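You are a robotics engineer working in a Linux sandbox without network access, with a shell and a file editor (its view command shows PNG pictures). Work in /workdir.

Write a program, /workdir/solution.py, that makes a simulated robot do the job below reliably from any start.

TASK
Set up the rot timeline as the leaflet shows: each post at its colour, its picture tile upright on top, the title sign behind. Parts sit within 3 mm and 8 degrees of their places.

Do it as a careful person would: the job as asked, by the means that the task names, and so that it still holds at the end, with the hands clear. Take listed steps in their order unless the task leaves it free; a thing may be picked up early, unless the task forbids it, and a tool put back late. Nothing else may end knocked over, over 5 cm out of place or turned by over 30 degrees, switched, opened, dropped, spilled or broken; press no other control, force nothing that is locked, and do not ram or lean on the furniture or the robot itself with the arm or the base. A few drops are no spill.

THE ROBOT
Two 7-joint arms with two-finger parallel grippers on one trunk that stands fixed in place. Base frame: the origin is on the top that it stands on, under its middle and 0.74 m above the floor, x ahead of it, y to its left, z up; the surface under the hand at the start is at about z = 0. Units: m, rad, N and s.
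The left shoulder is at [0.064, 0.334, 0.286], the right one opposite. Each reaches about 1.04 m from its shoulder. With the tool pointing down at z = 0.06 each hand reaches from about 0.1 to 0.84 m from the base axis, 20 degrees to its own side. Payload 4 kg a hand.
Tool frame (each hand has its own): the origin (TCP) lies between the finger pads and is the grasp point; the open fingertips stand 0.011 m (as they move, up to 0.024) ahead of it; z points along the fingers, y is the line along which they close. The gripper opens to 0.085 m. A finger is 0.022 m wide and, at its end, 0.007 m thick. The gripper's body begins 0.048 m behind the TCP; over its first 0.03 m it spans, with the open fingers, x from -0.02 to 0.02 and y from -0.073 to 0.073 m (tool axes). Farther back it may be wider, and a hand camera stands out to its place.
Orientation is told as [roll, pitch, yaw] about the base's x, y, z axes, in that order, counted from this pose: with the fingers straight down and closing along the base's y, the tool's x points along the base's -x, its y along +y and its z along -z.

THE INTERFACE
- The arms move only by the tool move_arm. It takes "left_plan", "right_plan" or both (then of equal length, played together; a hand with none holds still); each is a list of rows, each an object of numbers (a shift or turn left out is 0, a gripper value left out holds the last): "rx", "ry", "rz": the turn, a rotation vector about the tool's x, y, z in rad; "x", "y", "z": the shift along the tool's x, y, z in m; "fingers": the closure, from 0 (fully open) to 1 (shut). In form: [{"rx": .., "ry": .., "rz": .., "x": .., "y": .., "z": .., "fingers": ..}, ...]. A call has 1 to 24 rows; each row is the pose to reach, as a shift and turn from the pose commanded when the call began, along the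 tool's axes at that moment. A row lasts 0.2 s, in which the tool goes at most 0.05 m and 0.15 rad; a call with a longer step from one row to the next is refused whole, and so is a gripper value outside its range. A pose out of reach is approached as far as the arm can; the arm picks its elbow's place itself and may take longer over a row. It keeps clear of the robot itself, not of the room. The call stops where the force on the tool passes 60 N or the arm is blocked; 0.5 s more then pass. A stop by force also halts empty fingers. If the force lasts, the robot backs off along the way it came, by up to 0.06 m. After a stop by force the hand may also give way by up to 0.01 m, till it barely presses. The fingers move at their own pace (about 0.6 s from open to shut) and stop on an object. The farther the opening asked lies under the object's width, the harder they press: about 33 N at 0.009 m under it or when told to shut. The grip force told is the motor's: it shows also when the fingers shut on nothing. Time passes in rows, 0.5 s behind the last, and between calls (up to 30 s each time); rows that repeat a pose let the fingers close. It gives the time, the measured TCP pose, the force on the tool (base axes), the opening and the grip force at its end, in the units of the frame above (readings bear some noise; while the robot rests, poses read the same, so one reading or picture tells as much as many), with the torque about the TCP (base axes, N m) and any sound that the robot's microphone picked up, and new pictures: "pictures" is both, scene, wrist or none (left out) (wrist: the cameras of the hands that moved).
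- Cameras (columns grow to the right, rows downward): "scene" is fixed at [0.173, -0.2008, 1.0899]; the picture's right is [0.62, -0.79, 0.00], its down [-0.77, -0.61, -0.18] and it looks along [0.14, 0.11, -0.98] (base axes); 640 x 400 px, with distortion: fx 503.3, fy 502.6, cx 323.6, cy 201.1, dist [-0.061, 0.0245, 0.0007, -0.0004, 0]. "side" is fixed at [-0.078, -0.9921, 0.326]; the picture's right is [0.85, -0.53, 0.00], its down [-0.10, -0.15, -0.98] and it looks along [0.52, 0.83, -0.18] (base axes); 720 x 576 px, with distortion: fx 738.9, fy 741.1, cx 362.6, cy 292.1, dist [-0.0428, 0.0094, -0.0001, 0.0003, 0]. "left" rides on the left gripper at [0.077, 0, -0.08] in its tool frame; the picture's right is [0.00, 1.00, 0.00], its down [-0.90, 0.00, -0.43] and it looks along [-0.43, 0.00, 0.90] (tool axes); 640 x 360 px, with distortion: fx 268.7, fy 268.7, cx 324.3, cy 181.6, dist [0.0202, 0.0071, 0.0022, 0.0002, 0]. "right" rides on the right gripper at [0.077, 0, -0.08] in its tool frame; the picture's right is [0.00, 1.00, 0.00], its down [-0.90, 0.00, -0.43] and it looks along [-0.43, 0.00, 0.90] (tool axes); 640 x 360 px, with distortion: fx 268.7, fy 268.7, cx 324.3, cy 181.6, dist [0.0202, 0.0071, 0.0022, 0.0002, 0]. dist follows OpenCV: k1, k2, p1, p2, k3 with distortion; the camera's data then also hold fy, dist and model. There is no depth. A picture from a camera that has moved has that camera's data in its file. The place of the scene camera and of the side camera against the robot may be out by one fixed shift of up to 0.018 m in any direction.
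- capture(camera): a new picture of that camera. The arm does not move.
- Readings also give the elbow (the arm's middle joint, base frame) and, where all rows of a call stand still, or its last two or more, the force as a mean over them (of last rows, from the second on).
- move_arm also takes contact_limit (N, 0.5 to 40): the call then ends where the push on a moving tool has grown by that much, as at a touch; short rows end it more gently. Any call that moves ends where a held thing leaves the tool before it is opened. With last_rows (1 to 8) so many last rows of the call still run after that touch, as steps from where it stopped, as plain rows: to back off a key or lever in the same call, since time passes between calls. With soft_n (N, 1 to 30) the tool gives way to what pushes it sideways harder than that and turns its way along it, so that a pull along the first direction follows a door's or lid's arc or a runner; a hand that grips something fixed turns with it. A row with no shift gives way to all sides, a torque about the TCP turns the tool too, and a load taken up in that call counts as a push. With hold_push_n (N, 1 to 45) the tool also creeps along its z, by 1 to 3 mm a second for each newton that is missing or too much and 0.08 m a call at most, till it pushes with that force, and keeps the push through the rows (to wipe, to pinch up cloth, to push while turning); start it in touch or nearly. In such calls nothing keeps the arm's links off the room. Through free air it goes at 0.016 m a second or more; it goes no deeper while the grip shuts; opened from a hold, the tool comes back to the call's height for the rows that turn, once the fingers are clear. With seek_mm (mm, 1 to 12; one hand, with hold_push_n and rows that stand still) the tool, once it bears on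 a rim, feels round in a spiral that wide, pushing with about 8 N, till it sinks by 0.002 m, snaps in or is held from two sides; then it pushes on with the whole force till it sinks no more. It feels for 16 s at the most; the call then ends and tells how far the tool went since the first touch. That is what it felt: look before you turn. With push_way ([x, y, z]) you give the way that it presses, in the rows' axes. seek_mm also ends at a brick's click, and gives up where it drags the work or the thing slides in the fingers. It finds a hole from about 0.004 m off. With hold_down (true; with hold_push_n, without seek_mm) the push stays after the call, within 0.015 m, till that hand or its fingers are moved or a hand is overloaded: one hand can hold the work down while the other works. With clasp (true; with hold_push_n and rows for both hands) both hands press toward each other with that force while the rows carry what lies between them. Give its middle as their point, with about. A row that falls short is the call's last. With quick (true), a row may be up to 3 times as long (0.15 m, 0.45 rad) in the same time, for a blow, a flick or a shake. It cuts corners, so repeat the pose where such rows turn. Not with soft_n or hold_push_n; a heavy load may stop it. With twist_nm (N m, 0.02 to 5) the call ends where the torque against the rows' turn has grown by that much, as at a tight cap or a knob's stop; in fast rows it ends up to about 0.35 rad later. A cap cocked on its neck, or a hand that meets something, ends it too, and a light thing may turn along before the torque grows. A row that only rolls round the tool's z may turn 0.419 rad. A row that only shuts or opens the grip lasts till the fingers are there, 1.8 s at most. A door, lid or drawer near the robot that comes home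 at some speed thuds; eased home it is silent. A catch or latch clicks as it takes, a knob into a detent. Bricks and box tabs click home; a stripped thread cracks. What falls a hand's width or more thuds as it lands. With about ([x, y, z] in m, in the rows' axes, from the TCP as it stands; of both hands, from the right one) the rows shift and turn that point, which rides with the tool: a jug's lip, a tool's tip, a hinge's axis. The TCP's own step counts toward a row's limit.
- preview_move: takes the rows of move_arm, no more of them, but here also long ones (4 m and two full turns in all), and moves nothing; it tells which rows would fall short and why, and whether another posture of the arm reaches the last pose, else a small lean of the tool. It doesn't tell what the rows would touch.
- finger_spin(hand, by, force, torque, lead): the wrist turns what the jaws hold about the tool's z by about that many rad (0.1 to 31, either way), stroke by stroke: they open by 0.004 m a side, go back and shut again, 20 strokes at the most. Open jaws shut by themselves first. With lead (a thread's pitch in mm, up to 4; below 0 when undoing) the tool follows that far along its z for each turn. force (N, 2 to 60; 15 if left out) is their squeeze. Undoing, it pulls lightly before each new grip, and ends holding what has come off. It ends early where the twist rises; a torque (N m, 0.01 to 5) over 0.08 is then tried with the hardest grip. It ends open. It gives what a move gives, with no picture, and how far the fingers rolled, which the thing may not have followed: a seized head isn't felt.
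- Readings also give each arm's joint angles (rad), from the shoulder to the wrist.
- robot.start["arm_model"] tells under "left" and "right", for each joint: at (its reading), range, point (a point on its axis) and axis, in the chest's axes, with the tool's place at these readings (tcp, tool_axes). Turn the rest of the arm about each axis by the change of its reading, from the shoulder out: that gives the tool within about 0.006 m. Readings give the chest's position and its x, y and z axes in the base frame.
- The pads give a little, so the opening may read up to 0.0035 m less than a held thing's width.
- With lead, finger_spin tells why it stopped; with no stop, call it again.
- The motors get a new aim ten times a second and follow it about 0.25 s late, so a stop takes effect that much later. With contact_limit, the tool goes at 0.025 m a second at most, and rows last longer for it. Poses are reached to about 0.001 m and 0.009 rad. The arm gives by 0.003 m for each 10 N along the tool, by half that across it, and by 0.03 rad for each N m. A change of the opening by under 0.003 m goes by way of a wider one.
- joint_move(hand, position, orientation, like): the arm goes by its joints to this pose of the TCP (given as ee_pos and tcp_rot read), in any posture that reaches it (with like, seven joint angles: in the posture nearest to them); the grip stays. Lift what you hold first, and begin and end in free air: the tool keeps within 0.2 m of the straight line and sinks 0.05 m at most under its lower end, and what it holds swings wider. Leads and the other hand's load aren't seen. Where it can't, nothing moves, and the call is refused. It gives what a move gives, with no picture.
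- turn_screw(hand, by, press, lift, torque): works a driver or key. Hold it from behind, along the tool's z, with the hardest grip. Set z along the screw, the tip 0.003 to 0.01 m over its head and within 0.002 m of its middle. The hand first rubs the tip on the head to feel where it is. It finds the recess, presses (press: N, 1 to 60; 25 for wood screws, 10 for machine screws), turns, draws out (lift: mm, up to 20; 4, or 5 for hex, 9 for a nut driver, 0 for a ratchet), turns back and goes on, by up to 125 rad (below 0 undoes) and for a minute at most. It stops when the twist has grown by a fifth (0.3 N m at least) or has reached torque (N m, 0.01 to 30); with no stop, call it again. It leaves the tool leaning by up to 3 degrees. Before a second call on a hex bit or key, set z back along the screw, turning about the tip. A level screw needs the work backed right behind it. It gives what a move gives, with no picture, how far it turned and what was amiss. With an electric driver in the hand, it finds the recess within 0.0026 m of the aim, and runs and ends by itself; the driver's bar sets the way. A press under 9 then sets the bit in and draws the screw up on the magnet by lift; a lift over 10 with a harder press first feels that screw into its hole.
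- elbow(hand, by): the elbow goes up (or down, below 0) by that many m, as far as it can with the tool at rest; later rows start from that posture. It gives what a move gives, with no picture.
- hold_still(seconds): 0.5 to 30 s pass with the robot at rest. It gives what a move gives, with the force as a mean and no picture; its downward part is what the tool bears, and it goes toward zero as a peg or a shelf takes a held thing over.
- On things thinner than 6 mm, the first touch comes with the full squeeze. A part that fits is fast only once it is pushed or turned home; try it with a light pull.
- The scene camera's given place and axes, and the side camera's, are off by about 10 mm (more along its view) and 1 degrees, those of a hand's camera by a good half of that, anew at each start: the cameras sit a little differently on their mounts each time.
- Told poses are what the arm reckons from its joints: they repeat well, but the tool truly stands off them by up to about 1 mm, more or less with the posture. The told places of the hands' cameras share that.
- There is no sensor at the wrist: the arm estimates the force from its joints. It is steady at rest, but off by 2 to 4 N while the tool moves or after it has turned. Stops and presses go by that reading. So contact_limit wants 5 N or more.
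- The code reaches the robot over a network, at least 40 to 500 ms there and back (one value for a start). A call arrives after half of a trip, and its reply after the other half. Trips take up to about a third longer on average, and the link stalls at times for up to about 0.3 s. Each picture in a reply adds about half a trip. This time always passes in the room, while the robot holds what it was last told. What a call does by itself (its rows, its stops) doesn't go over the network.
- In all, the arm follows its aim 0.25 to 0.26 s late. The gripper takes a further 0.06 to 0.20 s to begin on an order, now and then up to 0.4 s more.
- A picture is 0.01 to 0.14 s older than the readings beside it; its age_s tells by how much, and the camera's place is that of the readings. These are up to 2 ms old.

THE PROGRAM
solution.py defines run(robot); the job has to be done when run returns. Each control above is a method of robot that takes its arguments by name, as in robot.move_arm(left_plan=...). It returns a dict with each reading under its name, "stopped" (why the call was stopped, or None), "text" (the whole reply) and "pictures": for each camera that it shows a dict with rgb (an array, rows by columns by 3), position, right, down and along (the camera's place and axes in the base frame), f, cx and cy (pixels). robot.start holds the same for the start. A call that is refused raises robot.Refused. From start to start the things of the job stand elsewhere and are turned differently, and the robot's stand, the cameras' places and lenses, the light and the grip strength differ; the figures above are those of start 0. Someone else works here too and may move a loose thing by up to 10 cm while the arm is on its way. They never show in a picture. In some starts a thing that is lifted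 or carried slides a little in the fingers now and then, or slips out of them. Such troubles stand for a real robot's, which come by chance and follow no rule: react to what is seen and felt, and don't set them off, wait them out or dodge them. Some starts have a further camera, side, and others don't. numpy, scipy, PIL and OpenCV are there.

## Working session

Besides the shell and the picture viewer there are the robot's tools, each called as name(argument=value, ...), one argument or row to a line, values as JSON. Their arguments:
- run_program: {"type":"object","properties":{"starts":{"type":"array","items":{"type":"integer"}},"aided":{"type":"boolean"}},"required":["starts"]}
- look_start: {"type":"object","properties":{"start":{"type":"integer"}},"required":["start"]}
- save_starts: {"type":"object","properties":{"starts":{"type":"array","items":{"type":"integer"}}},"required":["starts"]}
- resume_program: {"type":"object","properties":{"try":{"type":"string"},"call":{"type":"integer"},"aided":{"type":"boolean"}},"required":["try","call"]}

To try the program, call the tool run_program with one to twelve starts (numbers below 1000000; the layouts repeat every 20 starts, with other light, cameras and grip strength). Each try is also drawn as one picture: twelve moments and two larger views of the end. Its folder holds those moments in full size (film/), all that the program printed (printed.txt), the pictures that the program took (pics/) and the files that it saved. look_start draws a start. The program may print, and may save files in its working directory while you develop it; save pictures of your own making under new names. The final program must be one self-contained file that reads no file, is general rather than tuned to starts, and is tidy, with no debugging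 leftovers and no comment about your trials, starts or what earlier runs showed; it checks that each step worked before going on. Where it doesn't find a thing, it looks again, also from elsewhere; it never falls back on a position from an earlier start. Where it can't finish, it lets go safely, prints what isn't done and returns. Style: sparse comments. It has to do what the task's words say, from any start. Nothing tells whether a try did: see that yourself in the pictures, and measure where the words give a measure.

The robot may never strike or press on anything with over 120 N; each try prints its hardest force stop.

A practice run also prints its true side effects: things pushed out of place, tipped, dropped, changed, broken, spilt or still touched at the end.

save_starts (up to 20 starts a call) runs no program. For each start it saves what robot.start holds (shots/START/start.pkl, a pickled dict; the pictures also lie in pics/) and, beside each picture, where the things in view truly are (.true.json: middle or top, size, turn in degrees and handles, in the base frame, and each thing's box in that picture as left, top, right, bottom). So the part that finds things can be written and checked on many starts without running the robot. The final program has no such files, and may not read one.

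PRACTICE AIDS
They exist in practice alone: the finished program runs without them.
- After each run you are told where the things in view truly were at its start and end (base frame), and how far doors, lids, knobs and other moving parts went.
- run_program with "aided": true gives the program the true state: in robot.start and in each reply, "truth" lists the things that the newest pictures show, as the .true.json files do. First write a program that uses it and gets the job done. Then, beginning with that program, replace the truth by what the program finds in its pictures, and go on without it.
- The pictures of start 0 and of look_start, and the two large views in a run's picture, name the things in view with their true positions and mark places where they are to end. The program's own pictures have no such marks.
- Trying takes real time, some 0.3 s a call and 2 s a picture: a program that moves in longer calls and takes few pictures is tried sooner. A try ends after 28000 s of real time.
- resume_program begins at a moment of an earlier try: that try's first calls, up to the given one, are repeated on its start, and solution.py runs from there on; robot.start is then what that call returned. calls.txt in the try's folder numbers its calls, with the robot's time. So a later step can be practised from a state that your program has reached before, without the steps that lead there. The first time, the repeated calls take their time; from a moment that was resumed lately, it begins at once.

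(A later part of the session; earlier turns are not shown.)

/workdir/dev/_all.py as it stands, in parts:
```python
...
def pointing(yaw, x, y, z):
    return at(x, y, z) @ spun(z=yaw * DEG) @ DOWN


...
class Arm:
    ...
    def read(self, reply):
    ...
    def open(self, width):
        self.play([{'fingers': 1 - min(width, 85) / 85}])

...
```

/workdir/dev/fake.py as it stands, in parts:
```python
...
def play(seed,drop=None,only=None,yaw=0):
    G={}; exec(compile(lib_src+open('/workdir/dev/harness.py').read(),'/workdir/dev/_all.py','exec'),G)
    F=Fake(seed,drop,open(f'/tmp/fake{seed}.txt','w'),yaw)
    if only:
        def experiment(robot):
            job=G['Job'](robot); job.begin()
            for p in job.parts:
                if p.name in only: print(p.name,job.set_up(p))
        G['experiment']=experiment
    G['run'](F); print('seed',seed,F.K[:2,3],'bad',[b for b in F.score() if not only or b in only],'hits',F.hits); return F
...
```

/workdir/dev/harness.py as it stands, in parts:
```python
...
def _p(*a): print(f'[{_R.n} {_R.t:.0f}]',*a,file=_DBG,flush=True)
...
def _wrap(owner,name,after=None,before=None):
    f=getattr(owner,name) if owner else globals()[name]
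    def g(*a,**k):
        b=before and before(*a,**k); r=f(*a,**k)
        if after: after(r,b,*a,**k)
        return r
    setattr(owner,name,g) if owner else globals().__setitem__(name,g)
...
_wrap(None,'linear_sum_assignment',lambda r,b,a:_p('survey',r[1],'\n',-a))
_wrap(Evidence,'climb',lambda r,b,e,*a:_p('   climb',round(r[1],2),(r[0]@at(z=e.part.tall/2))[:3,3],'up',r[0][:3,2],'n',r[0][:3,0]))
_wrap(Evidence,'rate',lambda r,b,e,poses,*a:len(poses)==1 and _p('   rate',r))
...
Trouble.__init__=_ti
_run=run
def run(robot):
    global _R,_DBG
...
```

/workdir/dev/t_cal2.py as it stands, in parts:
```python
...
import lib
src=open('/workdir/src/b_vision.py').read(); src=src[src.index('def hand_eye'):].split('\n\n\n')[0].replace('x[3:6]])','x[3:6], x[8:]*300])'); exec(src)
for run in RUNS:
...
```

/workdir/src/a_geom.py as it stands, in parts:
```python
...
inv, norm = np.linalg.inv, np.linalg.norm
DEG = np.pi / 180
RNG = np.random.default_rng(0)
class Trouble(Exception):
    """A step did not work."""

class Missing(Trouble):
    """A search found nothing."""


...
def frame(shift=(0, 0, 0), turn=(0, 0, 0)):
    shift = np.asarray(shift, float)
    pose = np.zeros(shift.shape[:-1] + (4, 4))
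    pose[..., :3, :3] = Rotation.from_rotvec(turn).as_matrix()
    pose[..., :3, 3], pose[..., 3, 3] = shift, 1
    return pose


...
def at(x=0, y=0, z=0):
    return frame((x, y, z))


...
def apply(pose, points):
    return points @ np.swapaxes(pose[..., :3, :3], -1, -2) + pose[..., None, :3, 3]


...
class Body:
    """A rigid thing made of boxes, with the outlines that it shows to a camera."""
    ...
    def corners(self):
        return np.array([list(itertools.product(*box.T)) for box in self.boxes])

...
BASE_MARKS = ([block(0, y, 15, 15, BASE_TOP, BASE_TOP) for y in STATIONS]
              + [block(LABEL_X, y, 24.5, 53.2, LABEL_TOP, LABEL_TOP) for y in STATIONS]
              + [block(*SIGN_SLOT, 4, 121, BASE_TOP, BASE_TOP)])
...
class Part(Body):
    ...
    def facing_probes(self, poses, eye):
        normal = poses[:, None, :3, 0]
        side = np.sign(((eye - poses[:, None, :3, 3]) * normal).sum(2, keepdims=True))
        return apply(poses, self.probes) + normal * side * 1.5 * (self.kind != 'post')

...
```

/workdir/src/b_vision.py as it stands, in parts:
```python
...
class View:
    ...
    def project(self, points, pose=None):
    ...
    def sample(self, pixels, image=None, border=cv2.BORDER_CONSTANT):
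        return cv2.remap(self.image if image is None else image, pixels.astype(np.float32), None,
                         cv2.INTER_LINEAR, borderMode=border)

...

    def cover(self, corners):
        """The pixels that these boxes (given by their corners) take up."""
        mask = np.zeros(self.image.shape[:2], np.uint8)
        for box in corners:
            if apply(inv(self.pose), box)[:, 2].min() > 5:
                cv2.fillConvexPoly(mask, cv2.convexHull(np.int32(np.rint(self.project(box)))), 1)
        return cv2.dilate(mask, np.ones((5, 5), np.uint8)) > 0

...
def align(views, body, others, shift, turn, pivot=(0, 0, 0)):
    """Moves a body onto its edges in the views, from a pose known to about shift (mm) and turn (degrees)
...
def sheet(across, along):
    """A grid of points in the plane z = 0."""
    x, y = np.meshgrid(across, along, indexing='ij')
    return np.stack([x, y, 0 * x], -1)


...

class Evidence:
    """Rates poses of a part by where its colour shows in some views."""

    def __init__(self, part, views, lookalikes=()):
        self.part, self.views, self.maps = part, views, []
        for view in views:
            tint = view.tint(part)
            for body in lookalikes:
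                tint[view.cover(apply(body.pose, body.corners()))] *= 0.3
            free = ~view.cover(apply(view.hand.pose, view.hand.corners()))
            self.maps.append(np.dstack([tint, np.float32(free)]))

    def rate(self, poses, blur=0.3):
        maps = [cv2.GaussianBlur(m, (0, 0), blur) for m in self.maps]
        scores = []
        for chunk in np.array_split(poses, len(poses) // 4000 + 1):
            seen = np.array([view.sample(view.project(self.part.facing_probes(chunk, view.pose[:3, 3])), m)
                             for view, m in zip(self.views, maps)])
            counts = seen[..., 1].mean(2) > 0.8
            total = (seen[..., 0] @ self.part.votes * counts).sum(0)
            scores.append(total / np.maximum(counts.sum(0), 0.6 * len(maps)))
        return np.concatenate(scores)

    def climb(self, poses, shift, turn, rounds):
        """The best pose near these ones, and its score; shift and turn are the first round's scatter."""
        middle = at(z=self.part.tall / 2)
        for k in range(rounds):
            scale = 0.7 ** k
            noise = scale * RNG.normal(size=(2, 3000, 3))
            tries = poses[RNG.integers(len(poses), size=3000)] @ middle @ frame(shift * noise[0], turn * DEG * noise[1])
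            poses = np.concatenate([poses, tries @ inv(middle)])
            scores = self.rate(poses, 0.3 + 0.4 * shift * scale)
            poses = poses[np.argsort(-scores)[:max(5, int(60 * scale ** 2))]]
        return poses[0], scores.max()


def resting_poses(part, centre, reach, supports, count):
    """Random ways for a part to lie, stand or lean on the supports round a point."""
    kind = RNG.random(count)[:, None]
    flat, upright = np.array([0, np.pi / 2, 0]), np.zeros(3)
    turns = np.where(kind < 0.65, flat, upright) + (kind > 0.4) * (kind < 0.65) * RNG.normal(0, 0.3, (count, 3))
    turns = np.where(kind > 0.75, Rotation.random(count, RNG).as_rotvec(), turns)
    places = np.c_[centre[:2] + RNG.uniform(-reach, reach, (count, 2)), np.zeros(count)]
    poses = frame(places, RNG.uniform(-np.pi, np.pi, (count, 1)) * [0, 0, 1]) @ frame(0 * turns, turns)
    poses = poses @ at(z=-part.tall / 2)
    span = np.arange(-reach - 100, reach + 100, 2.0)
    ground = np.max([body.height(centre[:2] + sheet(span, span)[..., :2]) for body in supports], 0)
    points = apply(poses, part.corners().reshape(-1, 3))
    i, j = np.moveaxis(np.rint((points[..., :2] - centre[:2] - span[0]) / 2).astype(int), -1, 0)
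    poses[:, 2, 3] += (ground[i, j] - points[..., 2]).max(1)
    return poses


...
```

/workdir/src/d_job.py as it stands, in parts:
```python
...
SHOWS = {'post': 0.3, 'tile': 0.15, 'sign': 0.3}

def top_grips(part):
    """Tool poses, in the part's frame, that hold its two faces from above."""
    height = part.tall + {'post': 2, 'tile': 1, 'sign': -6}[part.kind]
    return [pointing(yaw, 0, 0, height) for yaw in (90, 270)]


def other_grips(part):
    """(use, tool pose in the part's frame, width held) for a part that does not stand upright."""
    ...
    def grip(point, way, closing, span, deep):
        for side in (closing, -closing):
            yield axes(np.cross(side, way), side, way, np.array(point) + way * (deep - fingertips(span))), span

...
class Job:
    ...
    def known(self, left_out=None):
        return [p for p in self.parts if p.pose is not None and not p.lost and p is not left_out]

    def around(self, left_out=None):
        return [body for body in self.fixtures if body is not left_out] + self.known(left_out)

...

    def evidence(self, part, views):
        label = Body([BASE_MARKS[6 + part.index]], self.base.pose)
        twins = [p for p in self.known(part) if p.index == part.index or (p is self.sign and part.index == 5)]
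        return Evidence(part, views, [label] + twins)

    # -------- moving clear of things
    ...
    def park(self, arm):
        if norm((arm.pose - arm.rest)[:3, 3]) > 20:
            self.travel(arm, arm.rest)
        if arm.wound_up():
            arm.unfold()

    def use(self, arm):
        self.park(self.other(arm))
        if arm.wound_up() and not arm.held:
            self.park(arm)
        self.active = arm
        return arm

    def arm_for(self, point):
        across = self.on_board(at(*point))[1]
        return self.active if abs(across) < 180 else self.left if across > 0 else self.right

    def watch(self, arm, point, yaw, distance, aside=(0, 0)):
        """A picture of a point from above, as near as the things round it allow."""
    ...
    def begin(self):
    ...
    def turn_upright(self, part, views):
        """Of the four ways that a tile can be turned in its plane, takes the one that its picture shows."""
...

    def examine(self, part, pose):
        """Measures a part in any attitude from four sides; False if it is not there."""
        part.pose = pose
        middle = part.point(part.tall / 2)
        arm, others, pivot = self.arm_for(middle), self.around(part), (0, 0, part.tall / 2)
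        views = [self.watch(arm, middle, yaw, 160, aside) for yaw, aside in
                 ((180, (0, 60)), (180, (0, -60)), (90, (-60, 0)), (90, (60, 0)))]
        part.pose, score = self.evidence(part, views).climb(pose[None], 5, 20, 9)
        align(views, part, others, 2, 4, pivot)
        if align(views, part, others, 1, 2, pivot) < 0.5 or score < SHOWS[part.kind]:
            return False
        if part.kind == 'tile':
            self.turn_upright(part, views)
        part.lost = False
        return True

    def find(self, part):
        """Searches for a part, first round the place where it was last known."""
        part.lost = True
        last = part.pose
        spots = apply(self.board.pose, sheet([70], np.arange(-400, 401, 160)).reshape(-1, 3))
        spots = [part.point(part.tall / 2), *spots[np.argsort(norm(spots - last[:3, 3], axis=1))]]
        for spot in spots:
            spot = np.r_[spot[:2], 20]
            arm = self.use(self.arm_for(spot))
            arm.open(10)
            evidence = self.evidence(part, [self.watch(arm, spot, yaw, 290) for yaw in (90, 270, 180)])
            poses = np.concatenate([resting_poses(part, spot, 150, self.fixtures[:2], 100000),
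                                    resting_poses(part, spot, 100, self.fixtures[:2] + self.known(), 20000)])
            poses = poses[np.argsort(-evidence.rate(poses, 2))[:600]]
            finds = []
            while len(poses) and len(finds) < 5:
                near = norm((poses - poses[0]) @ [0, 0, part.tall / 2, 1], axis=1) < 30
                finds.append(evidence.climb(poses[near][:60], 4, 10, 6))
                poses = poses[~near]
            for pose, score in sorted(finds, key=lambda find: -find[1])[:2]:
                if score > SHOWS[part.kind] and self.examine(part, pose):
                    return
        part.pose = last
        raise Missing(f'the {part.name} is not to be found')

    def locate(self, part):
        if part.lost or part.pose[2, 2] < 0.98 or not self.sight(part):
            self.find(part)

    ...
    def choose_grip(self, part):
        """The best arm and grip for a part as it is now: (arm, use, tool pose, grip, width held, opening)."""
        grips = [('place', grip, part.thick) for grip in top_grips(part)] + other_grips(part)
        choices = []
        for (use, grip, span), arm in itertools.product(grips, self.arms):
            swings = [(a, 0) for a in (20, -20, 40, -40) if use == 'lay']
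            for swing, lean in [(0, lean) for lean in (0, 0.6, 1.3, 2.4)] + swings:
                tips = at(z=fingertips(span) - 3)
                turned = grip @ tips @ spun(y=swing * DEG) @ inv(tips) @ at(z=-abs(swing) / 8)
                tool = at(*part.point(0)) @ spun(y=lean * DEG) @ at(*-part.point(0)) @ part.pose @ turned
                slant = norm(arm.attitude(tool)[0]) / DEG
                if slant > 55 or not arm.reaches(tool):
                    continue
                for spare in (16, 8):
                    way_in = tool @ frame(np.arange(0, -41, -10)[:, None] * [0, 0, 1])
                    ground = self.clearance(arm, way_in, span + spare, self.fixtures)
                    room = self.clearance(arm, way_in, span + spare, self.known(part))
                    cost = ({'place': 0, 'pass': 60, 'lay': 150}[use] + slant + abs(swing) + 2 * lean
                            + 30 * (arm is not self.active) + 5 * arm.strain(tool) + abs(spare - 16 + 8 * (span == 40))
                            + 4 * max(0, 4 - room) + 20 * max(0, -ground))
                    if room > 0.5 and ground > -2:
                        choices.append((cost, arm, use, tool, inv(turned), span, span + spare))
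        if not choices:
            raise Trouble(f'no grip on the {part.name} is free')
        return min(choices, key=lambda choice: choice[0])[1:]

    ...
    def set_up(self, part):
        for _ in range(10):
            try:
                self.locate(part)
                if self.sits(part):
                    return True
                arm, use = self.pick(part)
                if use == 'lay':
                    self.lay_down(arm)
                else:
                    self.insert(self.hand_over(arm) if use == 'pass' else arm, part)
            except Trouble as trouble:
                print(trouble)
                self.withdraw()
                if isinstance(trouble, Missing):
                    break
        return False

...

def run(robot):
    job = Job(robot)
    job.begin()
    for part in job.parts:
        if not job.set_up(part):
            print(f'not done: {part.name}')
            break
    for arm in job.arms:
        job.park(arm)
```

```bash
cd /workdir && python3 - <<'E'
p='src/b_vision.py'; s=open(p).read()
a=s.index("class Evidence"); b=s.index("def resting_poses")
s=s[:a]+'''class Evidence:
    """Rates poses of a part by where its colour shows in some views."""

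    def __init__(self, part, views, lookalikes=(), screens=()):
        self.part, self.views, self.maps = part, views, []
        for view in views:
            tint = view.tint(part) * (1 - 0.8 * view.cover(lookalikes))
            free = (~view.cover(screens) | (tint > 0.5)) & ~view.cover([view.hand])
            self.maps.append(np.float32(np.dstack([tint * free, free])))

    def rate(self, poses, blur=0.3):
        maps = [cv2.GaussianBlur(m, (0, 0), blur) for m in self.maps]
        votes, scores = self.part.votes, []
        for chunk in np.array_split(poses, len(poses) // 4000 + 1):
            tint, free = np.moveaxis(np.mean([view.sample(view.project(self.part.facing_probes(chunk, view.pose[:3, 3])), m)
                                              for view, m in zip(self.views, maps)], 0), 2, 0)
            groups = (votes > 0, votes < 0)
            scores.append(sum(tint[:, k] @ votes[k] / np.maximum(free[:, k].mean(1), 0.65) for k in groups))
        return np.concatenate(scores)

    def climb(self, poses, shift, turn):
        """The best pose near these ones, and its score; shift and turn are the first round's scatter."""
        middle = at(z=self.part.tall / 2)
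        for scale in 0.7 ** np.arange(6):
            noise = scale * RNG.normal(size=(2, 1500, 3))
            tries = poses[RNG.integers(len(poses), size=1500)] @ middle @ frame(shift * noise[0], turn * DEG * noise[1])
            poses = np.concatenate([poses, tries @ inv(middle)])
            scores = self.rate(poses, 0.3 + 0.4 * shift * scale)
            poses = poses[np.argsort(-scores)[:max(5, int(40 * scale ** 2))]]
        return poses[0], scores.max()

    def guesses(self, poses, apart, count):
        """A few distinct poses that fit well, with their scores, the best first."""
        poses, finds = poses[np.argsort(-self.rate(poses, 2))[:2000]], []
        lever = 0 if self.part.kind == 'tile' else self.part.tall / 2
        while len(poses) and len(finds) < count:
            off = inv(poses[0]) @ poses
            near = (norm((poses - poses[0]) @ [0, 0, self.part.tall / 2, 1], axis=1)
                    + lever * norm(off[:, :3, 2] - [0, 0, 1], axis=1) + 20 * norm(off[:, 1:3, 0], axis=1)) < apart
            finds.append(self.climb(poses[near][:40], 3, 7))
            poses = poses[~near]
        return sorted(finds, key=lambda find: -find[1])


'''+s[b:]
s=s.replace('''    def cover(self, corners):
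        """The pixels that these boxes (given by their corners) take up."""
        mask = np.zeros(self.image.shape[:2], np.uint8)
        for box in corners:
''','''    def cover(self, bodies):
        """The pixels that these bodies take up."""
        mask = np.zeros(self.image.shape[:2], np.uint8)
        for box in (box for body in bodies for box in apply(body.pose, body.corners())):
''')
s=s.replace("    points = apply(poses, part.corners().reshape(-1, 3))\n","    points = apply(poses, np.r_[part.corners().reshape(-1, 3), [(x, 0, part.tall / 2) for x in (-part.thick / 2, part.thick / 2)]])\n")
open(p,'w').write(s)

p='src/d_job.py'; s=open(p).read()
s=s.replace('''    def evidence(self, part, views):
        label = Body([BASE_MARKS[6 + part.index]], self.base.pose)
        twins = [p for p in self.known(part) if p.index == part.index or (p is self.sign and part.index == 5)]
        return Evidence(part, views, [label] + twins)
''','''    def guesses(self, part, views, point, reach, apart):
        """Likely poses of a loose part within reach of a point, with their scores."""
        others = self.known(part)
        label = Body([BASE_MARKS[6 + part.index]], self.base.pose)
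        twins = [p for p in others if p.index == part.index or (p is self.sign and part.index == 5)]
        poses = np.concatenate([resting_poses(part, point, reach, self.fixtures[:2], 80000),
                                resting_poses(part, point, reach, self.fixtures[:2] + others, 20000)])
        return Evidence(part, views, [label] + twins, others).guesses(poses, apart, 6)
''')
a=s.index("    def examine"); b=s.index("    def locate")
s=s[:a]+'''    def examine(self, part, point):
        """Measures a part that lies near a point in any attitude, from four sides; False if it is not there."""
        arm, others, pivot = self.arm_for(point), self.around(part), (0, 0, part.tall / 2)
        views = [self.watch(arm, point, yaw, 130 + part.tall, aside) for yaw, aside in
                 ((180, (0, 60)), (180, (0, -60)), (90, (-60, 0)), (90, (60, 0)))]
        fits = []
        for part.pose, score in self.guesses(part, views, point, 15 + part.tall / 3, 20):
            align(views, part, others, 2, 4, pivot)
            fits.append((align(views, part, others, 1, 2, pivot), score, part.pose))
        share, score, part.pose = max(fits, key=lambda fit: fit[0] + fit[1] / 2)
        if share < 0.5 or score < SHOWS[part.kind]:
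            return False
        if part.kind == 'tile':
            self.turn_upright(part, views)
        part.lost = False
        return True

    def find(self, part):
        """Searches for a part, first round the place where it was last known."""
        part.lost = True
        last, middle = part.pose, at(z=part.tall / 2)
        spots = apply(self.board.pose, sheet([70], np.arange(-400, 401, 160)).reshape(-1, 3))
        for spot in [(last @ middle)[:3, 3], *spots[np.argsort(norm(spots - last[:3, 3], axis=1))]]:
            spot = np.r_[spot[:2], 20]
            arm = self.use(self.arm_for(spot))
            arm.open(10)
            views = [self.watch(arm, spot, yaw, 290) for yaw in (90, 270, 180)]
            for pose, score in self.guesses(part, views, spot, 150, 60)[:2]:
                if score > SHOWS[part.kind] and self.examine(part, (pose @ middle)[:3, 3]):
                    return
        part.pose = last
        raise Missing(f'the {part.name} is not to be found')

'''+s[b:]
s=s.replace('''    return [pointing(yaw, 0, 0, height) for yaw in (90, 270)]
''','''    return [pointing(yaw, 0, aside, height) for yaw in (90, 270)]
''').replace("def top_grips(part):","def top_grips(part, aside=0):")
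s=s.replace('''        grips = [('place', grip, part.thick) for grip in top_grips(part)] + other_grips(part)
''','''        grips = [('place', grip, part.thick) for aside in (0, -13, 13) for grip in top_grips(part, aside)]
        grips += other_grips(part)
''')
s=s.replace("+ 4 * max(0, 4 - room) + 20 * max(0, -ground))","+ 4 * max(0, 4 - room) + 20 * max(0, -ground) + 2 * abs(grip[1, 3]))")
s=s.replace("""                if isinstance(trouble, Missing):""","""                if isinstance(trouble, Impasse):""").replace("raise Missing(","raise Impasse(").replace("raise Trouble(f'no grip on","raise Impasse(f'no grip on")
a=s.index("def run(robot)")
s=s[:a]+'''def run(robot):
    job = Job(robot)
    job.begin()
    for group in (job.posts, job.tiles, [job.sign]):
        for _ in range(2):
            group = [part for part in group if not job.set_up(part)]
        if group:
            print('not done:', *[part.name for part in group])
            break
    for arm in job.arms:
        job.park(arm)
'''
open(p,'w').write(s)
p='src/a_geom.py'; s=open(p).read()
s=s.replace('''class Missing(Trouble):
    """A search found nothing."""''','''class Impasse(Trouble):
    """A step cannot work as things lie now."""''')
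open(p,'w').write(s)
p='dev/harness.py'; s=open(p).read()
s=s.replace("""_wrap(Evidence,'climb',lambda r,b,e,*a:_p('   climb',round(r[1],2),(r[0]@at(z=e.part.tall/2))[:3,3],'up',r[0][:3,2],'n',r[0][:3,0]))""","""_wrap(Evidence,'guesses',lambda r,b,e,*a:[_p('   guess',round(sc,2),(P@at(z=e.part.tall/2))[:3,3].round(),'up',P[:3,2],'n',P[:3,0]) for P,sc in r])""")
s=s.replace("_run=run\n",'''_DROPS={}; _SEED=0
_play=Arm.play
def _drop_play(arm,rows,**o):
    part=arm.held; plan=part and _DROPS.get(part.name)
    if not plan or 'x' not in rows[0] or o: return _play(arm,rows,**o)
    far=[1000*norm([r['x'],r['y'],r['z']]) for r in rows]
    if far[-1]<plan[0]: plan[0]-=far[-1]; return _play(arm,rows,**o)
    k=max(0,next(i for i,f in enumerate(far) if f>=plan[0])-2); plan.pop(0); grip=arm.grip; arm.held=None; part.lost=True
    _play(arm,[dict(r,fingers=1-(arm.span+6)/85) if i>=k else r for i,r in enumerate(rows[:k+4])]); part.pose=arm.pose@grip; arm.open(0)
    raise Trouble(f'the {part.name} was dropped on purpose')
Arm.play=_drop_play
def _rng(robot): return np.random.default_rng(int(robot.start['pictures']['scene']['rgb'].astype(int).sum())+_SEED)
_run=run
''')
open(p,'w').write(s)
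E
(python3 dev/fake.py 3 "{'orange post':[220],'purple tile':[250],'green tile':[100]}" & python3 dev/fake.py 2 "{'green post':[120],'red tile':[200],'blue post':[300],'yellow tile':[60]}"; wait); grep -E "TROUBLE|FAKE|grip.*(pass|lay)|examine ->" /tmp/fake[23].txt
```

```text
the green post slipped out
the blue post slipped out
the yellow tile slipped out
the red tile slipped out
cpu 138 calls 523 time 443
seed 2 [290. -60.] bad [] hits []
the orange post slipped out
the green tile slipped out
the purple tile slipped out
cpu 160 calls 564 time 477
seed 3 [ 290. -110.] bad [] hits []
/tmp/fake2.txt:FAKE fell green post [ 39.41 272.65  46.2 ] [0. 0. 1.]
/tmp/fake2.txt:[55 41] TROUBLE the green post slipped out
/tmp/fake2.txt:[75 54] examine -> True
/tmp/fake2.txt:FAKE fell blue post [74.15 74.25 15.05] [-0.1 -1.   0. ]
/tmp/fake2.txt:[203 167] TROUBLE the blue post slipped out
/tmp/fake2.txt:[221 178] examine -> True
/tmp/fake2.txt:[221 178] grip left pass [366.12  35.09  34.96] [ 0.01 -0.   -1.  ] (14, 30)
/tmp/fake2.txt:FAKE fell yellow tile [  53.93 -249.39   23.7 ] [0.54 0.84 0.  ]
/tmp/fake2.txt:[293 244] TROUBLE the yellow tile slipped out
/tmp/fake2.txt:[313 257] examine -> True
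/tmp/fake2.txt:[313 257] grip right pass [ 343.96 -309.36   45.52] [ 0. -0. -1.] (40, 48)
/tmp/fake2.txt:FAKE fell red tile [  75.34 -219.77   23.7 ] [ 0.89 -0.45  0.  ]
/tmp/fake2.txt:[389 327] TROUBLE the red tile slipped out
/tmp/fake2.txt:[410 341] examine -> True
/tmp/fake2.txt:[410 341] grip right pass [ 365.39 -279.73   45.5 ] [-0. -0. -1.] (40, 48)
/tmp/fake3.txt:FAKE fell orange post [107.7  159.8   15.05] [-0.99 -0.17  0.  ]
/tmp/fake3.txt:[103 83] TROUBLE the orange post slipped out
/tmp/fake3.txt:[122 95] examine -> True
/tmp/fake3.txt:[122 95] grip left lay [368.16  44.78  32.17] [-0. -0. -1.] (48, 64)
/tmp/fake3.txt:FAKE fell orange post [126.81  -0.05  15.05] [-0. -1.  0.]
/tmp/fake3.txt:[151 117] examine -> True
/tmp/fake3.txt:[151 117] grip left pass [416.77 -82.09  35.19] [ 0. -0. -1.] (14, 30)
/tmp/fake3.txt:FAKE fell green tile [  99.82 -293.75   23.7 ] [-0.9  -0.43  0.  ]
/tmp/fake3.txt:[270 224] TROUBLE the green tile slipped out
/tmp/fake3.txt:[290 237] examine -> True
/tmp/fake3.txt:[290 237] grip right pass [ 389.9  -403.63   45.4 ] [ 0. -0. -1.] (40, 48)
/tmp/fake3.txt:FAKE fell purple tile [  73.5  -120.58    9.7 ] [ 0.16 -0.99  0.  ]
/tmp/fake3.txt:[420 355] TROUBLE the purple tile slipped out
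/tmp/fake3.txt:[441 369] examine -> True
/tmp/fake3.txt:[441 369] grip right lay [ 363.84 -230.37   31.38] [-0.01 -0.01 -1.  ] (40, 48)
/tmp/fake3.txt:FAKE fell purple tile [123.72  -0.74   9.7 ] [ 0. -1.  0.]
/tmp/fake3.txt:[475 396] examine -> True
/tmp/fake3.txt:[475 396] grip right pass [ 413.9  -110.52   31.41] [-0.   -0.01 -1.  ] (40, 48)
```

```bash
cd /workdir && ls -la . src dev && wc -l src/*.py && cat dev/build.sh && cat dev/harness.py
```

```text
.:
total 88
drwxr-xr-x  8 agent agent  4096 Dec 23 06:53 .
drwxr-xr-x 22 root  root   4096 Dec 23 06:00 ..
drwxr-xr-x  2 agent agent  4096 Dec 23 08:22 dev
-rw-r--r--  1 agent agent   915 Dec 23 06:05 ov.py
drwxr-xr-x  2 agent agent  4096 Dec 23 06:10 pics
drwxr-xr-x 18 agent agent  4096 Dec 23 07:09 runs
drwxr-xr-x 22 agent agent  4096 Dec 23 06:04 shots
-rw-r--r--  1 agent agent 50890 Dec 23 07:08 solution.py
drwxr-xr-x  2 agent agent  4096 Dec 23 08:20 src
drwxr-xr-x  3 agent agent  4096 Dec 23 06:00 start0

dev:
total 416
drwxr-xr-x 2 agent agent   4096 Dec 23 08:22 .
drwxr-xr-x 8 agent agent   4096 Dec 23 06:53 ..
-rw-r--r-- 1 agent agent  52147 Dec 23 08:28 _all.py
-rw-r--r-- 1 agent agent   2700 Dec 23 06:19 base.py
-rw-r--r-- 1 agent agent 252416 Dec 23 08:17 bench.pkl
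-rw-r--r-- 1 agent agent   1596 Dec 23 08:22 bench.py
-rwxr-xr-x 1 agent agent    287 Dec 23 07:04 build.sh
-rw-r--r-- 1 agent agent   4803 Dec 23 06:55 cal.pkl
-rw-r--r-- 1 agent agent  10426 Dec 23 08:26 fake.py
-rw-r--r-- 1 agent agent   4812 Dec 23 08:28 harness.py
-rw-r--r-- 1 agent agent   1516 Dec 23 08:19 lib.py
-rw-r--r-- 1 agent agent    264 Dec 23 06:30 lm.py
-rw-r--r-- 1 agent agent   1408 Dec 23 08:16 logs.py
-rw-r--r-- 1 agent agent    356 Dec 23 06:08 meas1.py
-rw-r--r-- 1 agent agent   2897 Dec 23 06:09 meas2.py
-rw-r--r-- 1 agent agent   2751 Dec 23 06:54 meas3.py
-rw-r--r-- 1 agent agent   2883 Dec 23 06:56 meas4.py
-rw-r--r-- 1 agent agent   2184 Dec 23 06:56 meas5.py
-rw-r--r-- 1 agent agent   1330 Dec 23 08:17 mkbench.py
-rw-r--r-- 1 agent agent    812 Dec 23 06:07 mont.py
-rw-r--r-- 1 agent agent    532 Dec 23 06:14 shelf.py
-rw-r--r-- 1 agent agent   1425 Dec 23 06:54 t_cal.py
-rw-r--r-- 1 agent agent   1118 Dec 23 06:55 t_cal2.py
-rw-r--r-- 1 agent agent    816 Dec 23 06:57 t_col.py
-rw-r--r-- 1 agent agent   1257 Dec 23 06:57 t_lik.py
-rw-r--r-- 1 agent agent   1946 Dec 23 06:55 t_part.py
-rw-r--r-- 1 agent agent   2629 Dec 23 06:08 vis.py

src:
total 68
drwxr-xr-x 2 agent agent  4096 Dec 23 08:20 .
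drwxr-xr-x 8 agent agent  4096 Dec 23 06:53 ..
-rw-r--r-- 1 agent agent  9295 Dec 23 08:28 a_geom.py
-rw-r--r-- 1 agent agent 14040 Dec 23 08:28 b_vision.py
-rw-r--r-- 1 agent agent  5482 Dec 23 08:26 c_arm.py
-rw-r--r-- 1 agent agent 23330 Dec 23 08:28 d_job.py
  201 src/a_geom.py
  257 src/b_vision.py
  128 src/c_arm.py
  478 src/d_job.py
 1064 total
#!/bin/bash
# build.sh            -> clean solution ; build.sh dev [exp.py] -> with harness
cd /workdir; cat src/*.py > solution.py
if [ "$1" = dev ]; then cat dev/harness.py $2 >> solution.py; fi
python3 -c "import ast;ast.parse(open('/workdir/solution.py').read())"; wc -l solution.py


# ================================================================ DEV HARNESS (not part of the solution)
import pickle, time, traceback, sys
np.set_printoptions(precision=2, suppress=True, linewidth=200)
_TIL=['apple core','carton','shirt','tin can','bottle','cracked cup']
class _Rec:
    def __init__(s,robot):
        s.r=robot; s.Refused=robot.Refused; s.start=robot.start; s.f=open('log.pkl','wb'); s.n=0; s.truth={}; s.t=0; s.keep('start',{},robot.start)
    def keep(s,name,kw,r):
        d=dict(r); d['pictures']={k:{**p,'rgb':cv2.imencode('.webp',np.ascontiguousarray(p['rgb']),[cv2.IMWRITE_WEBP_QUALITY,101])[1]} for k,p in (r.get('pictures') or {}).items()}
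        pickle.dump((name,kw,d),s.f); s.f.flush(); s.note(r)
    def note(s,r):
        s.t=r.get('time_s',s.t)
        if r.get('pictures'): s.truth={t['name']:t for t in r.get('truth') or []}
    def __getattr__(s,name):
        def call(**kw):
            if s.n>_MAXCALLS: raise SystemError('dev call limit')
            if name in('elbow','joint_move'): _p('      ',name,kw['hand'])
            r=getattr(s.r,name)(**kw); s.n+=1; s.keep(name,kw,r); return r
        return call
_R=None; _MAXCALLS=700
_DBG=None
def _p(*a): print(f'[{_R.n} {_R.t:.0f}]',*a,file=_DBG,flush=True)
def _true(part):
    t=_R.truth.get(_TIL[part.index]+' tile' if part.kind=='tile' else part.name)
    return t and f"true d={np.array(t['centre'])*1000-part.point(part.tall/2)} yaw {t.get('yaw')} tilt {t.get('tilt')}"
def _wrap(owner,name,after=None,before=None):
    f=getattr(owner,name) if owner else globals()[name]
    def g(*a,**k):
        b=before and before(*a,**k); r=f(*a,**k)
        if after: after(r,b,*a,**k)
        return r
    setattr(owner,name,g) if owner else globals().__setitem__(name,g)
def _al(r,b,views,body,others,shift,turn,pivot=(0,0,0)):
    D=inv(b@at(*pivot))@body.pose@at(*pivot)
    _p('   align',getattr(body,'name','base'),f'q {r:.2f}',D[:3,3],turn_of(D)/DEG,_true(body) if isinstance(body,Part) else '')
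_wrap(None,'align',_al,lambda v,b,*a,**k:b.pose.copy())
def _go(r,b,arm,goal,step=35,touch=None,turning=True):
    e=arm.pose[:3,3]-goal[:3,3]; a=turn_of(arm.pose@inv(goal))*1000
    _p('      go',arm.side[0],goal[:3,3].round(1),'err',e.round(1),a.round(0),'touch' if r else '','q',np.array(arm.joints).round(1),'w',round(arm.width,1))
_wrap(Arm,'go',_go)
_wrap(Arm,'open',lambda r,b,arm,w:_p('      open',arm.side[0],w,'->',round(arm.width,1)))
_wrap(None,'hand_eye',lambda r,b,*a:_p('mount',r[0][:3,3],turn_of(r[0])/DEG,'base',r[1][:2,3],round(turn_of(r[1])[2]/DEG,2),'rms',round(r[2],2)))
_wrap(None,'spot_base',lambda r,b,*a:_p('   spot',round(r[0],2),r[1][:2,3]))
_wrap(None,'linear_sum_assignment',lambda r,b,a:_p('survey',r[1],'\n',-a))
_wrap(Evidence,'guesses',lambda r,b,e,*a:[_p('   guess',round(sc,2),(P@at(z=e.part.tall/2))[:3,3].round(),'up',P[:3,2],'n',P[:3,0]) for P,sc in r])
_wrap(Evidence,'rate',lambda r,b,e,poses,*a:len(poses)==1 and _p('   rate',r))
_wrap(None,'likeness',lambda r,b,*a:_p('   likeness',round(float(r),2)))
_wrap(Job,'choose_grip',lambda r,b,*a:_p('grip',r[0].side,r[1],r[2][:3,3],r[2][:3,2],r[4:]))
for _n in 'set_up pick sight find examine hand_over lay_down insert withdraw'.split():
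    _wrap(Job,_n,(lambda n:lambda r,b,*a:n in('sight','examine','set_up') and _p(n,'->',r))(_n),(lambda n:lambda j,*a:_p('==',n,*[getattr(x,'name',getattr(x,'side','')) for x in a]))(_n))
_wrap(Job,'lower',lambda r,b,*a:_p('sunk',round(r,1)))
_wrap(Job,'sits',lambda r,b,j,p:_p('sits',r,(inv(j.seat(p))@j.facing(p.pose)@at(z=p.tall/2))[:3,3]-[0,0,p.tall/2]))
_T0=Trouble.__init__
def _ti(s,m): _T0(s,m); _p('TROUBLE',m)
Trouble.__init__=_ti
_DROPS={}; _SEED=0
_play=Arm.play
def _drop_play(arm,rows,**o):
    part=arm.held; plan=part and _DROPS.get(part.name)
    if not plan or 'x' not in rows[0] or o: return _play(arm,rows,**o)
    far=[1000*norm([r['x'],r['y'],r['z']]) for r in rows]
    if far[-1]<plan[0]: plan[0]-=far[-1]; return _play(arm,rows,**o)
    k=max(0,next(i for i,f in enumerate(far) if f>=plan[0])-2); plan.pop(0); grip=arm.grip; arm.held=None; part.lost=True
    _play(arm,[dict(r,fingers=1-(arm.span+6)/85) if i>=k else r for i,r in enumerate(rows[:k+4])]); part.pose=arm.pose@grip; arm.open(0)
    raise Trouble(f'the {part.name} was dropped on purpose')
Arm.play=_drop_play
def _rng(robot): return np.random.default_rng(int(robot.start['pictures']['scene']['rgb'].astype(int).sum())+_SEED)
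_run=run
def run(robot):
    global _R,_DBG
    off=type(robot).__name__ in('Fake','Replay'); _DBG=robot.out if off else open('debug.txt','w')
    _R=robot if off else _Rec(robot); t=time.process_time()
    try: globals().get('experiment',_run)(_R)
    except Exception: traceback.print_exc(file=sys.stdout)
    print('cpu',round(time.process_time()-t),'calls',_R.n,'time',_R.t)
```

```bash
cd /workdir && cat src/a_geom.py
```

```text
"""Builds the rot timeline: six posts, their picture tiles, then the title sign. Lengths are in mm."""
import itertools

import cv2
import numpy as np
from scipy.ndimage import gaussian_filter1d
from scipy.optimize import least_squares, linear_sum_assignment
from scipy.spatial.transform import Rotation

inv, norm = np.linalg.inv, np.linalg.norm
DEG = np.pi / 180
RNG = np.random.default_rng(0)


class Trouble(Exception):
    """A step did not work."""


class Impasse(Trouble):
    """A step cannot work as things lie now."""


# ---------------------------------------------------------------- geometry

def frame(shift=(0, 0, 0), turn=(0, 0, 0)):
    shift = np.asarray(shift, float)
    pose = np.zeros(shift.shape[:-1] + (4, 4))
    pose[..., :3, :3] = Rotation.from_rotvec(turn).as_matrix()
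    pose[..., :3, 3], pose[..., 3, 3] = shift, 1
    return pose


def axes(x, y, z, shift=(0, 0, 0)):
    return frame(shift, Rotation.from_matrix(np.column_stack([x, y, z])).as_rotvec())


def at(x=0, y=0, z=0):
    return frame((x, y, z))


def spun(x=0, y=0, z=0):
    return frame(turn=(x, y, z))


def apply(pose, points):
    return points @ np.swapaxes(pose[..., :3, :3], -1, -2) + pose[..., None, :3, 3]


def turn_of(pose):
    return Rotation.from_matrix(pose[..., :3, :3]).as_rotvec()


def wrap(angle):
    return (angle + np.pi) % (2 * np.pi) - np.pi


def block(x, y, long_x, long_y, low, high):
    return [[x - long_x / 2, y - long_y / 2, low], [x + long_x / 2, y + long_y / 2, high]]


def outline(boxes, spacing):
    """Points along the edges of boxes, with their edges' directions and a weight for each.
    A flat box is a mark: its points also get the direction towards its inside."""
    points, ways, inwards, weights = [], [], [], []
    for low, high in np.array(boxes, float):
        for axis in np.flatnonzero(high > low):
            way, end = np.eye(3)[axis], min(1.5, (high[axis] - low[axis]) / 3)
            run = np.linspace(low[axis] + end, high[axis] - end, int((high[axis] - low[axis] - 2 * end) / spacing) + 2)
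            for point in itertools.product(*[run if k == axis else sorted({low[k], high[k]}) for k in range(3)]):
                points.append(point)
                ways.append(way)
                inwards.append(np.sign((low + high) / 2 - point) * (1 - way) * (low == high).any())
                weights.append(len(run) ** -0.7)
    return map(np.array, (points, ways, inwards, weights))


class Body:
    """A rigid thing made of boxes, with the outlines that it shows to a camera."""

    def __init__(self, boxes, pose=None, outlines=(), spacing=2.5):
        self.boxes, self.pose, self.spacing = np.array(boxes, float), pose, spacing
        self.points, self.ways, self.darker, self.weights = outline(outlines, spacing)

    def hides(self, eye, points, grow):
        back = inv(self.pose)
        eye = apply(back, eye[None])[0]
        ray = (apply(back, points) - eye + 1e-9)[:, None]
        a, b = (self.boxes[:, 0] - grow - eye) / ray, (self.boxes[:, 1] + grow - eye) / ray
        enter, leave = np.minimum(a, b).max(2), np.maximum(a, b).min(2)
        return ((enter < leave) & (enter < 1) & (enter > 0)).any(1)

    def gap(self, other, poses):
        """Least clearance to another body at each of these poses (below 0: overlap)."""
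        poses = inv(other.pose) @ np.reshape(poses, (-1, 4, 4))
        own = np.swapaxes(poses[:, :3, :3], 1, 2)
        fixed = np.broadcast_to(np.eye(3), own.shape)
        ways = np.concatenate([own, fixed, np.cross(own[:, :, None], fixed[:, None]).reshape(-1, 9, 3) + 1e-9], 1)
        ways /= norm(ways, axis=2, keepdims=True)
        middle = ways @ np.swapaxes(apply(poses, self.boxes.mean(1)), 1, 2)
        reach = np.abs(ways @ poses[:, :3, :3]) @ np.ptp(self.boxes, axis=1).T / 2
        apart = np.abs(middle[..., None] - (ways @ other.boxes.mean(1).T)[:, :, None])
        apart -= reach[..., None] + (np.abs(ways) @ np.ptp(other.boxes, axis=1).T / 2)[:, :, None]
        return apart.max(1).min((1, 2))

    def corners(self):
        return np.array([list(itertools.product(*box.T)) for box in self.boxes])

    def height(self, xy):
        """The body's top over these points (0 beside it); meant for bodies that stand upright."""
        local = ((xy - self.pose[:2, 3]) @ self.pose[:2, :2])[..., None, :]
        over = ((local > self.boxes[:, 0, :2]) & (local < self.boxes[:, 1, :2])).all(-1)
        return (over * (self.boxes[:, 1, 2] + self.pose[2, 3])).max(-1)


def fingertips(width):
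    """How far the fingertips stand ahead of the TCP at this opening."""
    return np.sqrt(57.5 ** 2 - (width / 2 - 5.5) ** 2) - 33


def hand_body(width, pose=None):
    tip, w = fingertips(width), width / 2
    finger = [[[-11, w, tip - 38], [11, w + 7.5, tip]],
              [[-11, w, tip - 38], [11, w + 15, tip - 19]],
              [[-19.5, w, tip - 58], [19.5, w + 32, tip - 38]],
              [[-19.5, 0, -58], [19.5, min(w + 48, 73), min(tip - 50, -37)]]]
    mirrored = [[[a[0], -b[1], a[2]], [b[0], -a[1], b[2]]] for a, b in finger]
    return Body(finger + mirrored + [block(0, 0, 40, 126 + width / 4, -92, -48), block(0, 0, 92, 92, -330, -90),
                                     block(77, 0, 62, 36, -115, -73), block(-50, 0, 24, 36, -118, -80),
                                     block(60, 0, 50, 96, -170, -140)], pose)


# ---------------------------------------------------------------- the kit, measured from the middle of the base at table height

COLOURS = ['green', 'yellow', 'orange', 'red', 'purple', 'blue']
PAINTS = np.array([(53, 138, 42), (225, 186, 28), (231, 126, 36), (204, 54, 47), (121, 77, 170), (56, 104, 202)])
HUE_SPREADS = (35, 13, 13, 16, 35, 28)
BROWN = (135, 85, 50)
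STATIONS = [140 - 56 * i for i in range(6)]
BOARD_TOP, RACK_TOP, BASE_TOP = 8, 22, 30
LABEL_X, LABEL_TOP = -28, 30.8
SIGN_SLOT = (33, 105)
POST_SITES = [(x, y, 11) for x in (45, 125) for y in (235, 295, 355)]
TILE_SITES = [(x, y, 14) for x in (45, 125) for y in (-235, -295, -355)]
SIGN_SITE = (197, -295, 12)
TABLE = [block(0, 0, 3000, 3000, -50, 0)]
MAST = [block(50, 0, 90, 90, 0, 900)]
BOARD = [block(70, 0, 300, 800, 0, BOARD_TOP), block(85, 295, 120, 180, 0, RACK_TOP),
         block(85, -295, 120, 180, 0, RACK_TOP), block(197, -295, 26, 140, 0, 28)]
LEAFLET = [block(385 + 15 * k, 0, 310 - 30 * k, 560, 0, 45 * (k + 1)) for k in range(6)]
BASE = [block(0, 0, 86, 350, BOARD_TOP, BASE_TOP)]
BASE_MARKS = ([block(0, y, 15, 15, BASE_TOP, BASE_TOP) for y in STATIONS]
              + [block(LABEL_X, y, 24.5, 53.2, LABEL_TOP, LABEL_TOP) for y in STATIONS]
              + [block(*SIGN_SLOT, 4, 121, BASE_TOP, BASE_TOP)])


def square(x, half, count):
    """Points round a square on a tile's face."""
    run = np.linspace(-1, 1, count) * (half - 4)
    return [(x, a, 20 + b) for t in run for s in (-half, half) for a, b in ((t, s), (s, t))]


class Part(Body):
    """A piece of the model. Its origin is under its foot, x runs through its thickness and z up.
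    Its probes are points that do (votes above 0) or do not (below 0) show its colour."""

    def __init__(self, kind, index=0):
        self.kind, self.index, self.picture, self.lost = kind, index, None, False
        self.name = 'title sign' if kind == 'sign' else f'{COLOURS[index]} {kind}'
        self.thick, self.wide, self.tall, self.depth = {
            'post': (14, 48, 48 + 14 * index, 14), 'tile': (3, 40, 40, 10), 'sign': (3, 120, 135, 14)}[kind]
        top, marks = self.tall, []
        boxes = [block(0, 0, 3, self.wide, 0, top)]
        if kind == 'post':
            boxes = [block(0, 0, 13.7, 47.6, top - 15.3, top), block(0, 0, 13.5, 13.5, 0, top - 15.3)]
            marks = [block(0, 0, 4, 41, top, top)]
            stem = np.linspace(2, top - 22, 4)
            inner = ([(x, y, z) for x in (-5, 5) for y in (-22, 0, 22) for z in (top - 13, top - 2)]
                     + [(x, y, z) for x in (-5, 5) for y in (-5, 5) for z in stem])
            outer = ([(0, y, z) for y in (-31, 31) for z in (top - 13, top - 2)] + [(0, 0, -7), (0, 0, top + 7)]
                     + [(x, y, top - 8) for x in (-15, 15) for y in (-18, 18)]
                     + [(x, y, z) for x, y in ((15, 0), (-15, 0), (0, 15), (0, -15)) for z in stem[:3]])
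        elif kind == 'tile':
            marks = [block(x, 0, 0, 33, 3.5, 36.5) for x in (-1.5, 1.5)]
            inner, outer = square(0, 18.2, 4), square(0, 14, 4) + square(0, 23, 4)
        else:
            inner = [(0, y, z) for y in (-54, -20, 20, 54) for z in (20, 32)]
            outer = [(0, y, z) for y in (-54, -20, 20, 54) for z in (65, 100)]
        super().__init__(boxes, None, boxes + marks, 5 if kind == 'sign' else 2)
        self.darker *= -1 if kind == 'tile' else 1
        self.probes = np.array(inner + outer, float)
        self.votes = np.r_[np.ones(len(inner)) / len(inner), -np.ones(len(outer)) / len(outer)]
        if kind == 'post':
            self.votes[len(inner):] *= 0.7

    def facing_probes(self, poses, eye):
        normal = poses[:, None, :3, 0]
        side = np.sign(((eye - poses[:, None, :3, 3]) * normal).sum(2, keepdims=True))
        return apply(poses, self.probes) + normal * side * 1.5 * (self.kind != 'post')

    def point(self, height):
        return (self.pose @ at(z=height))[:3, 3]
```

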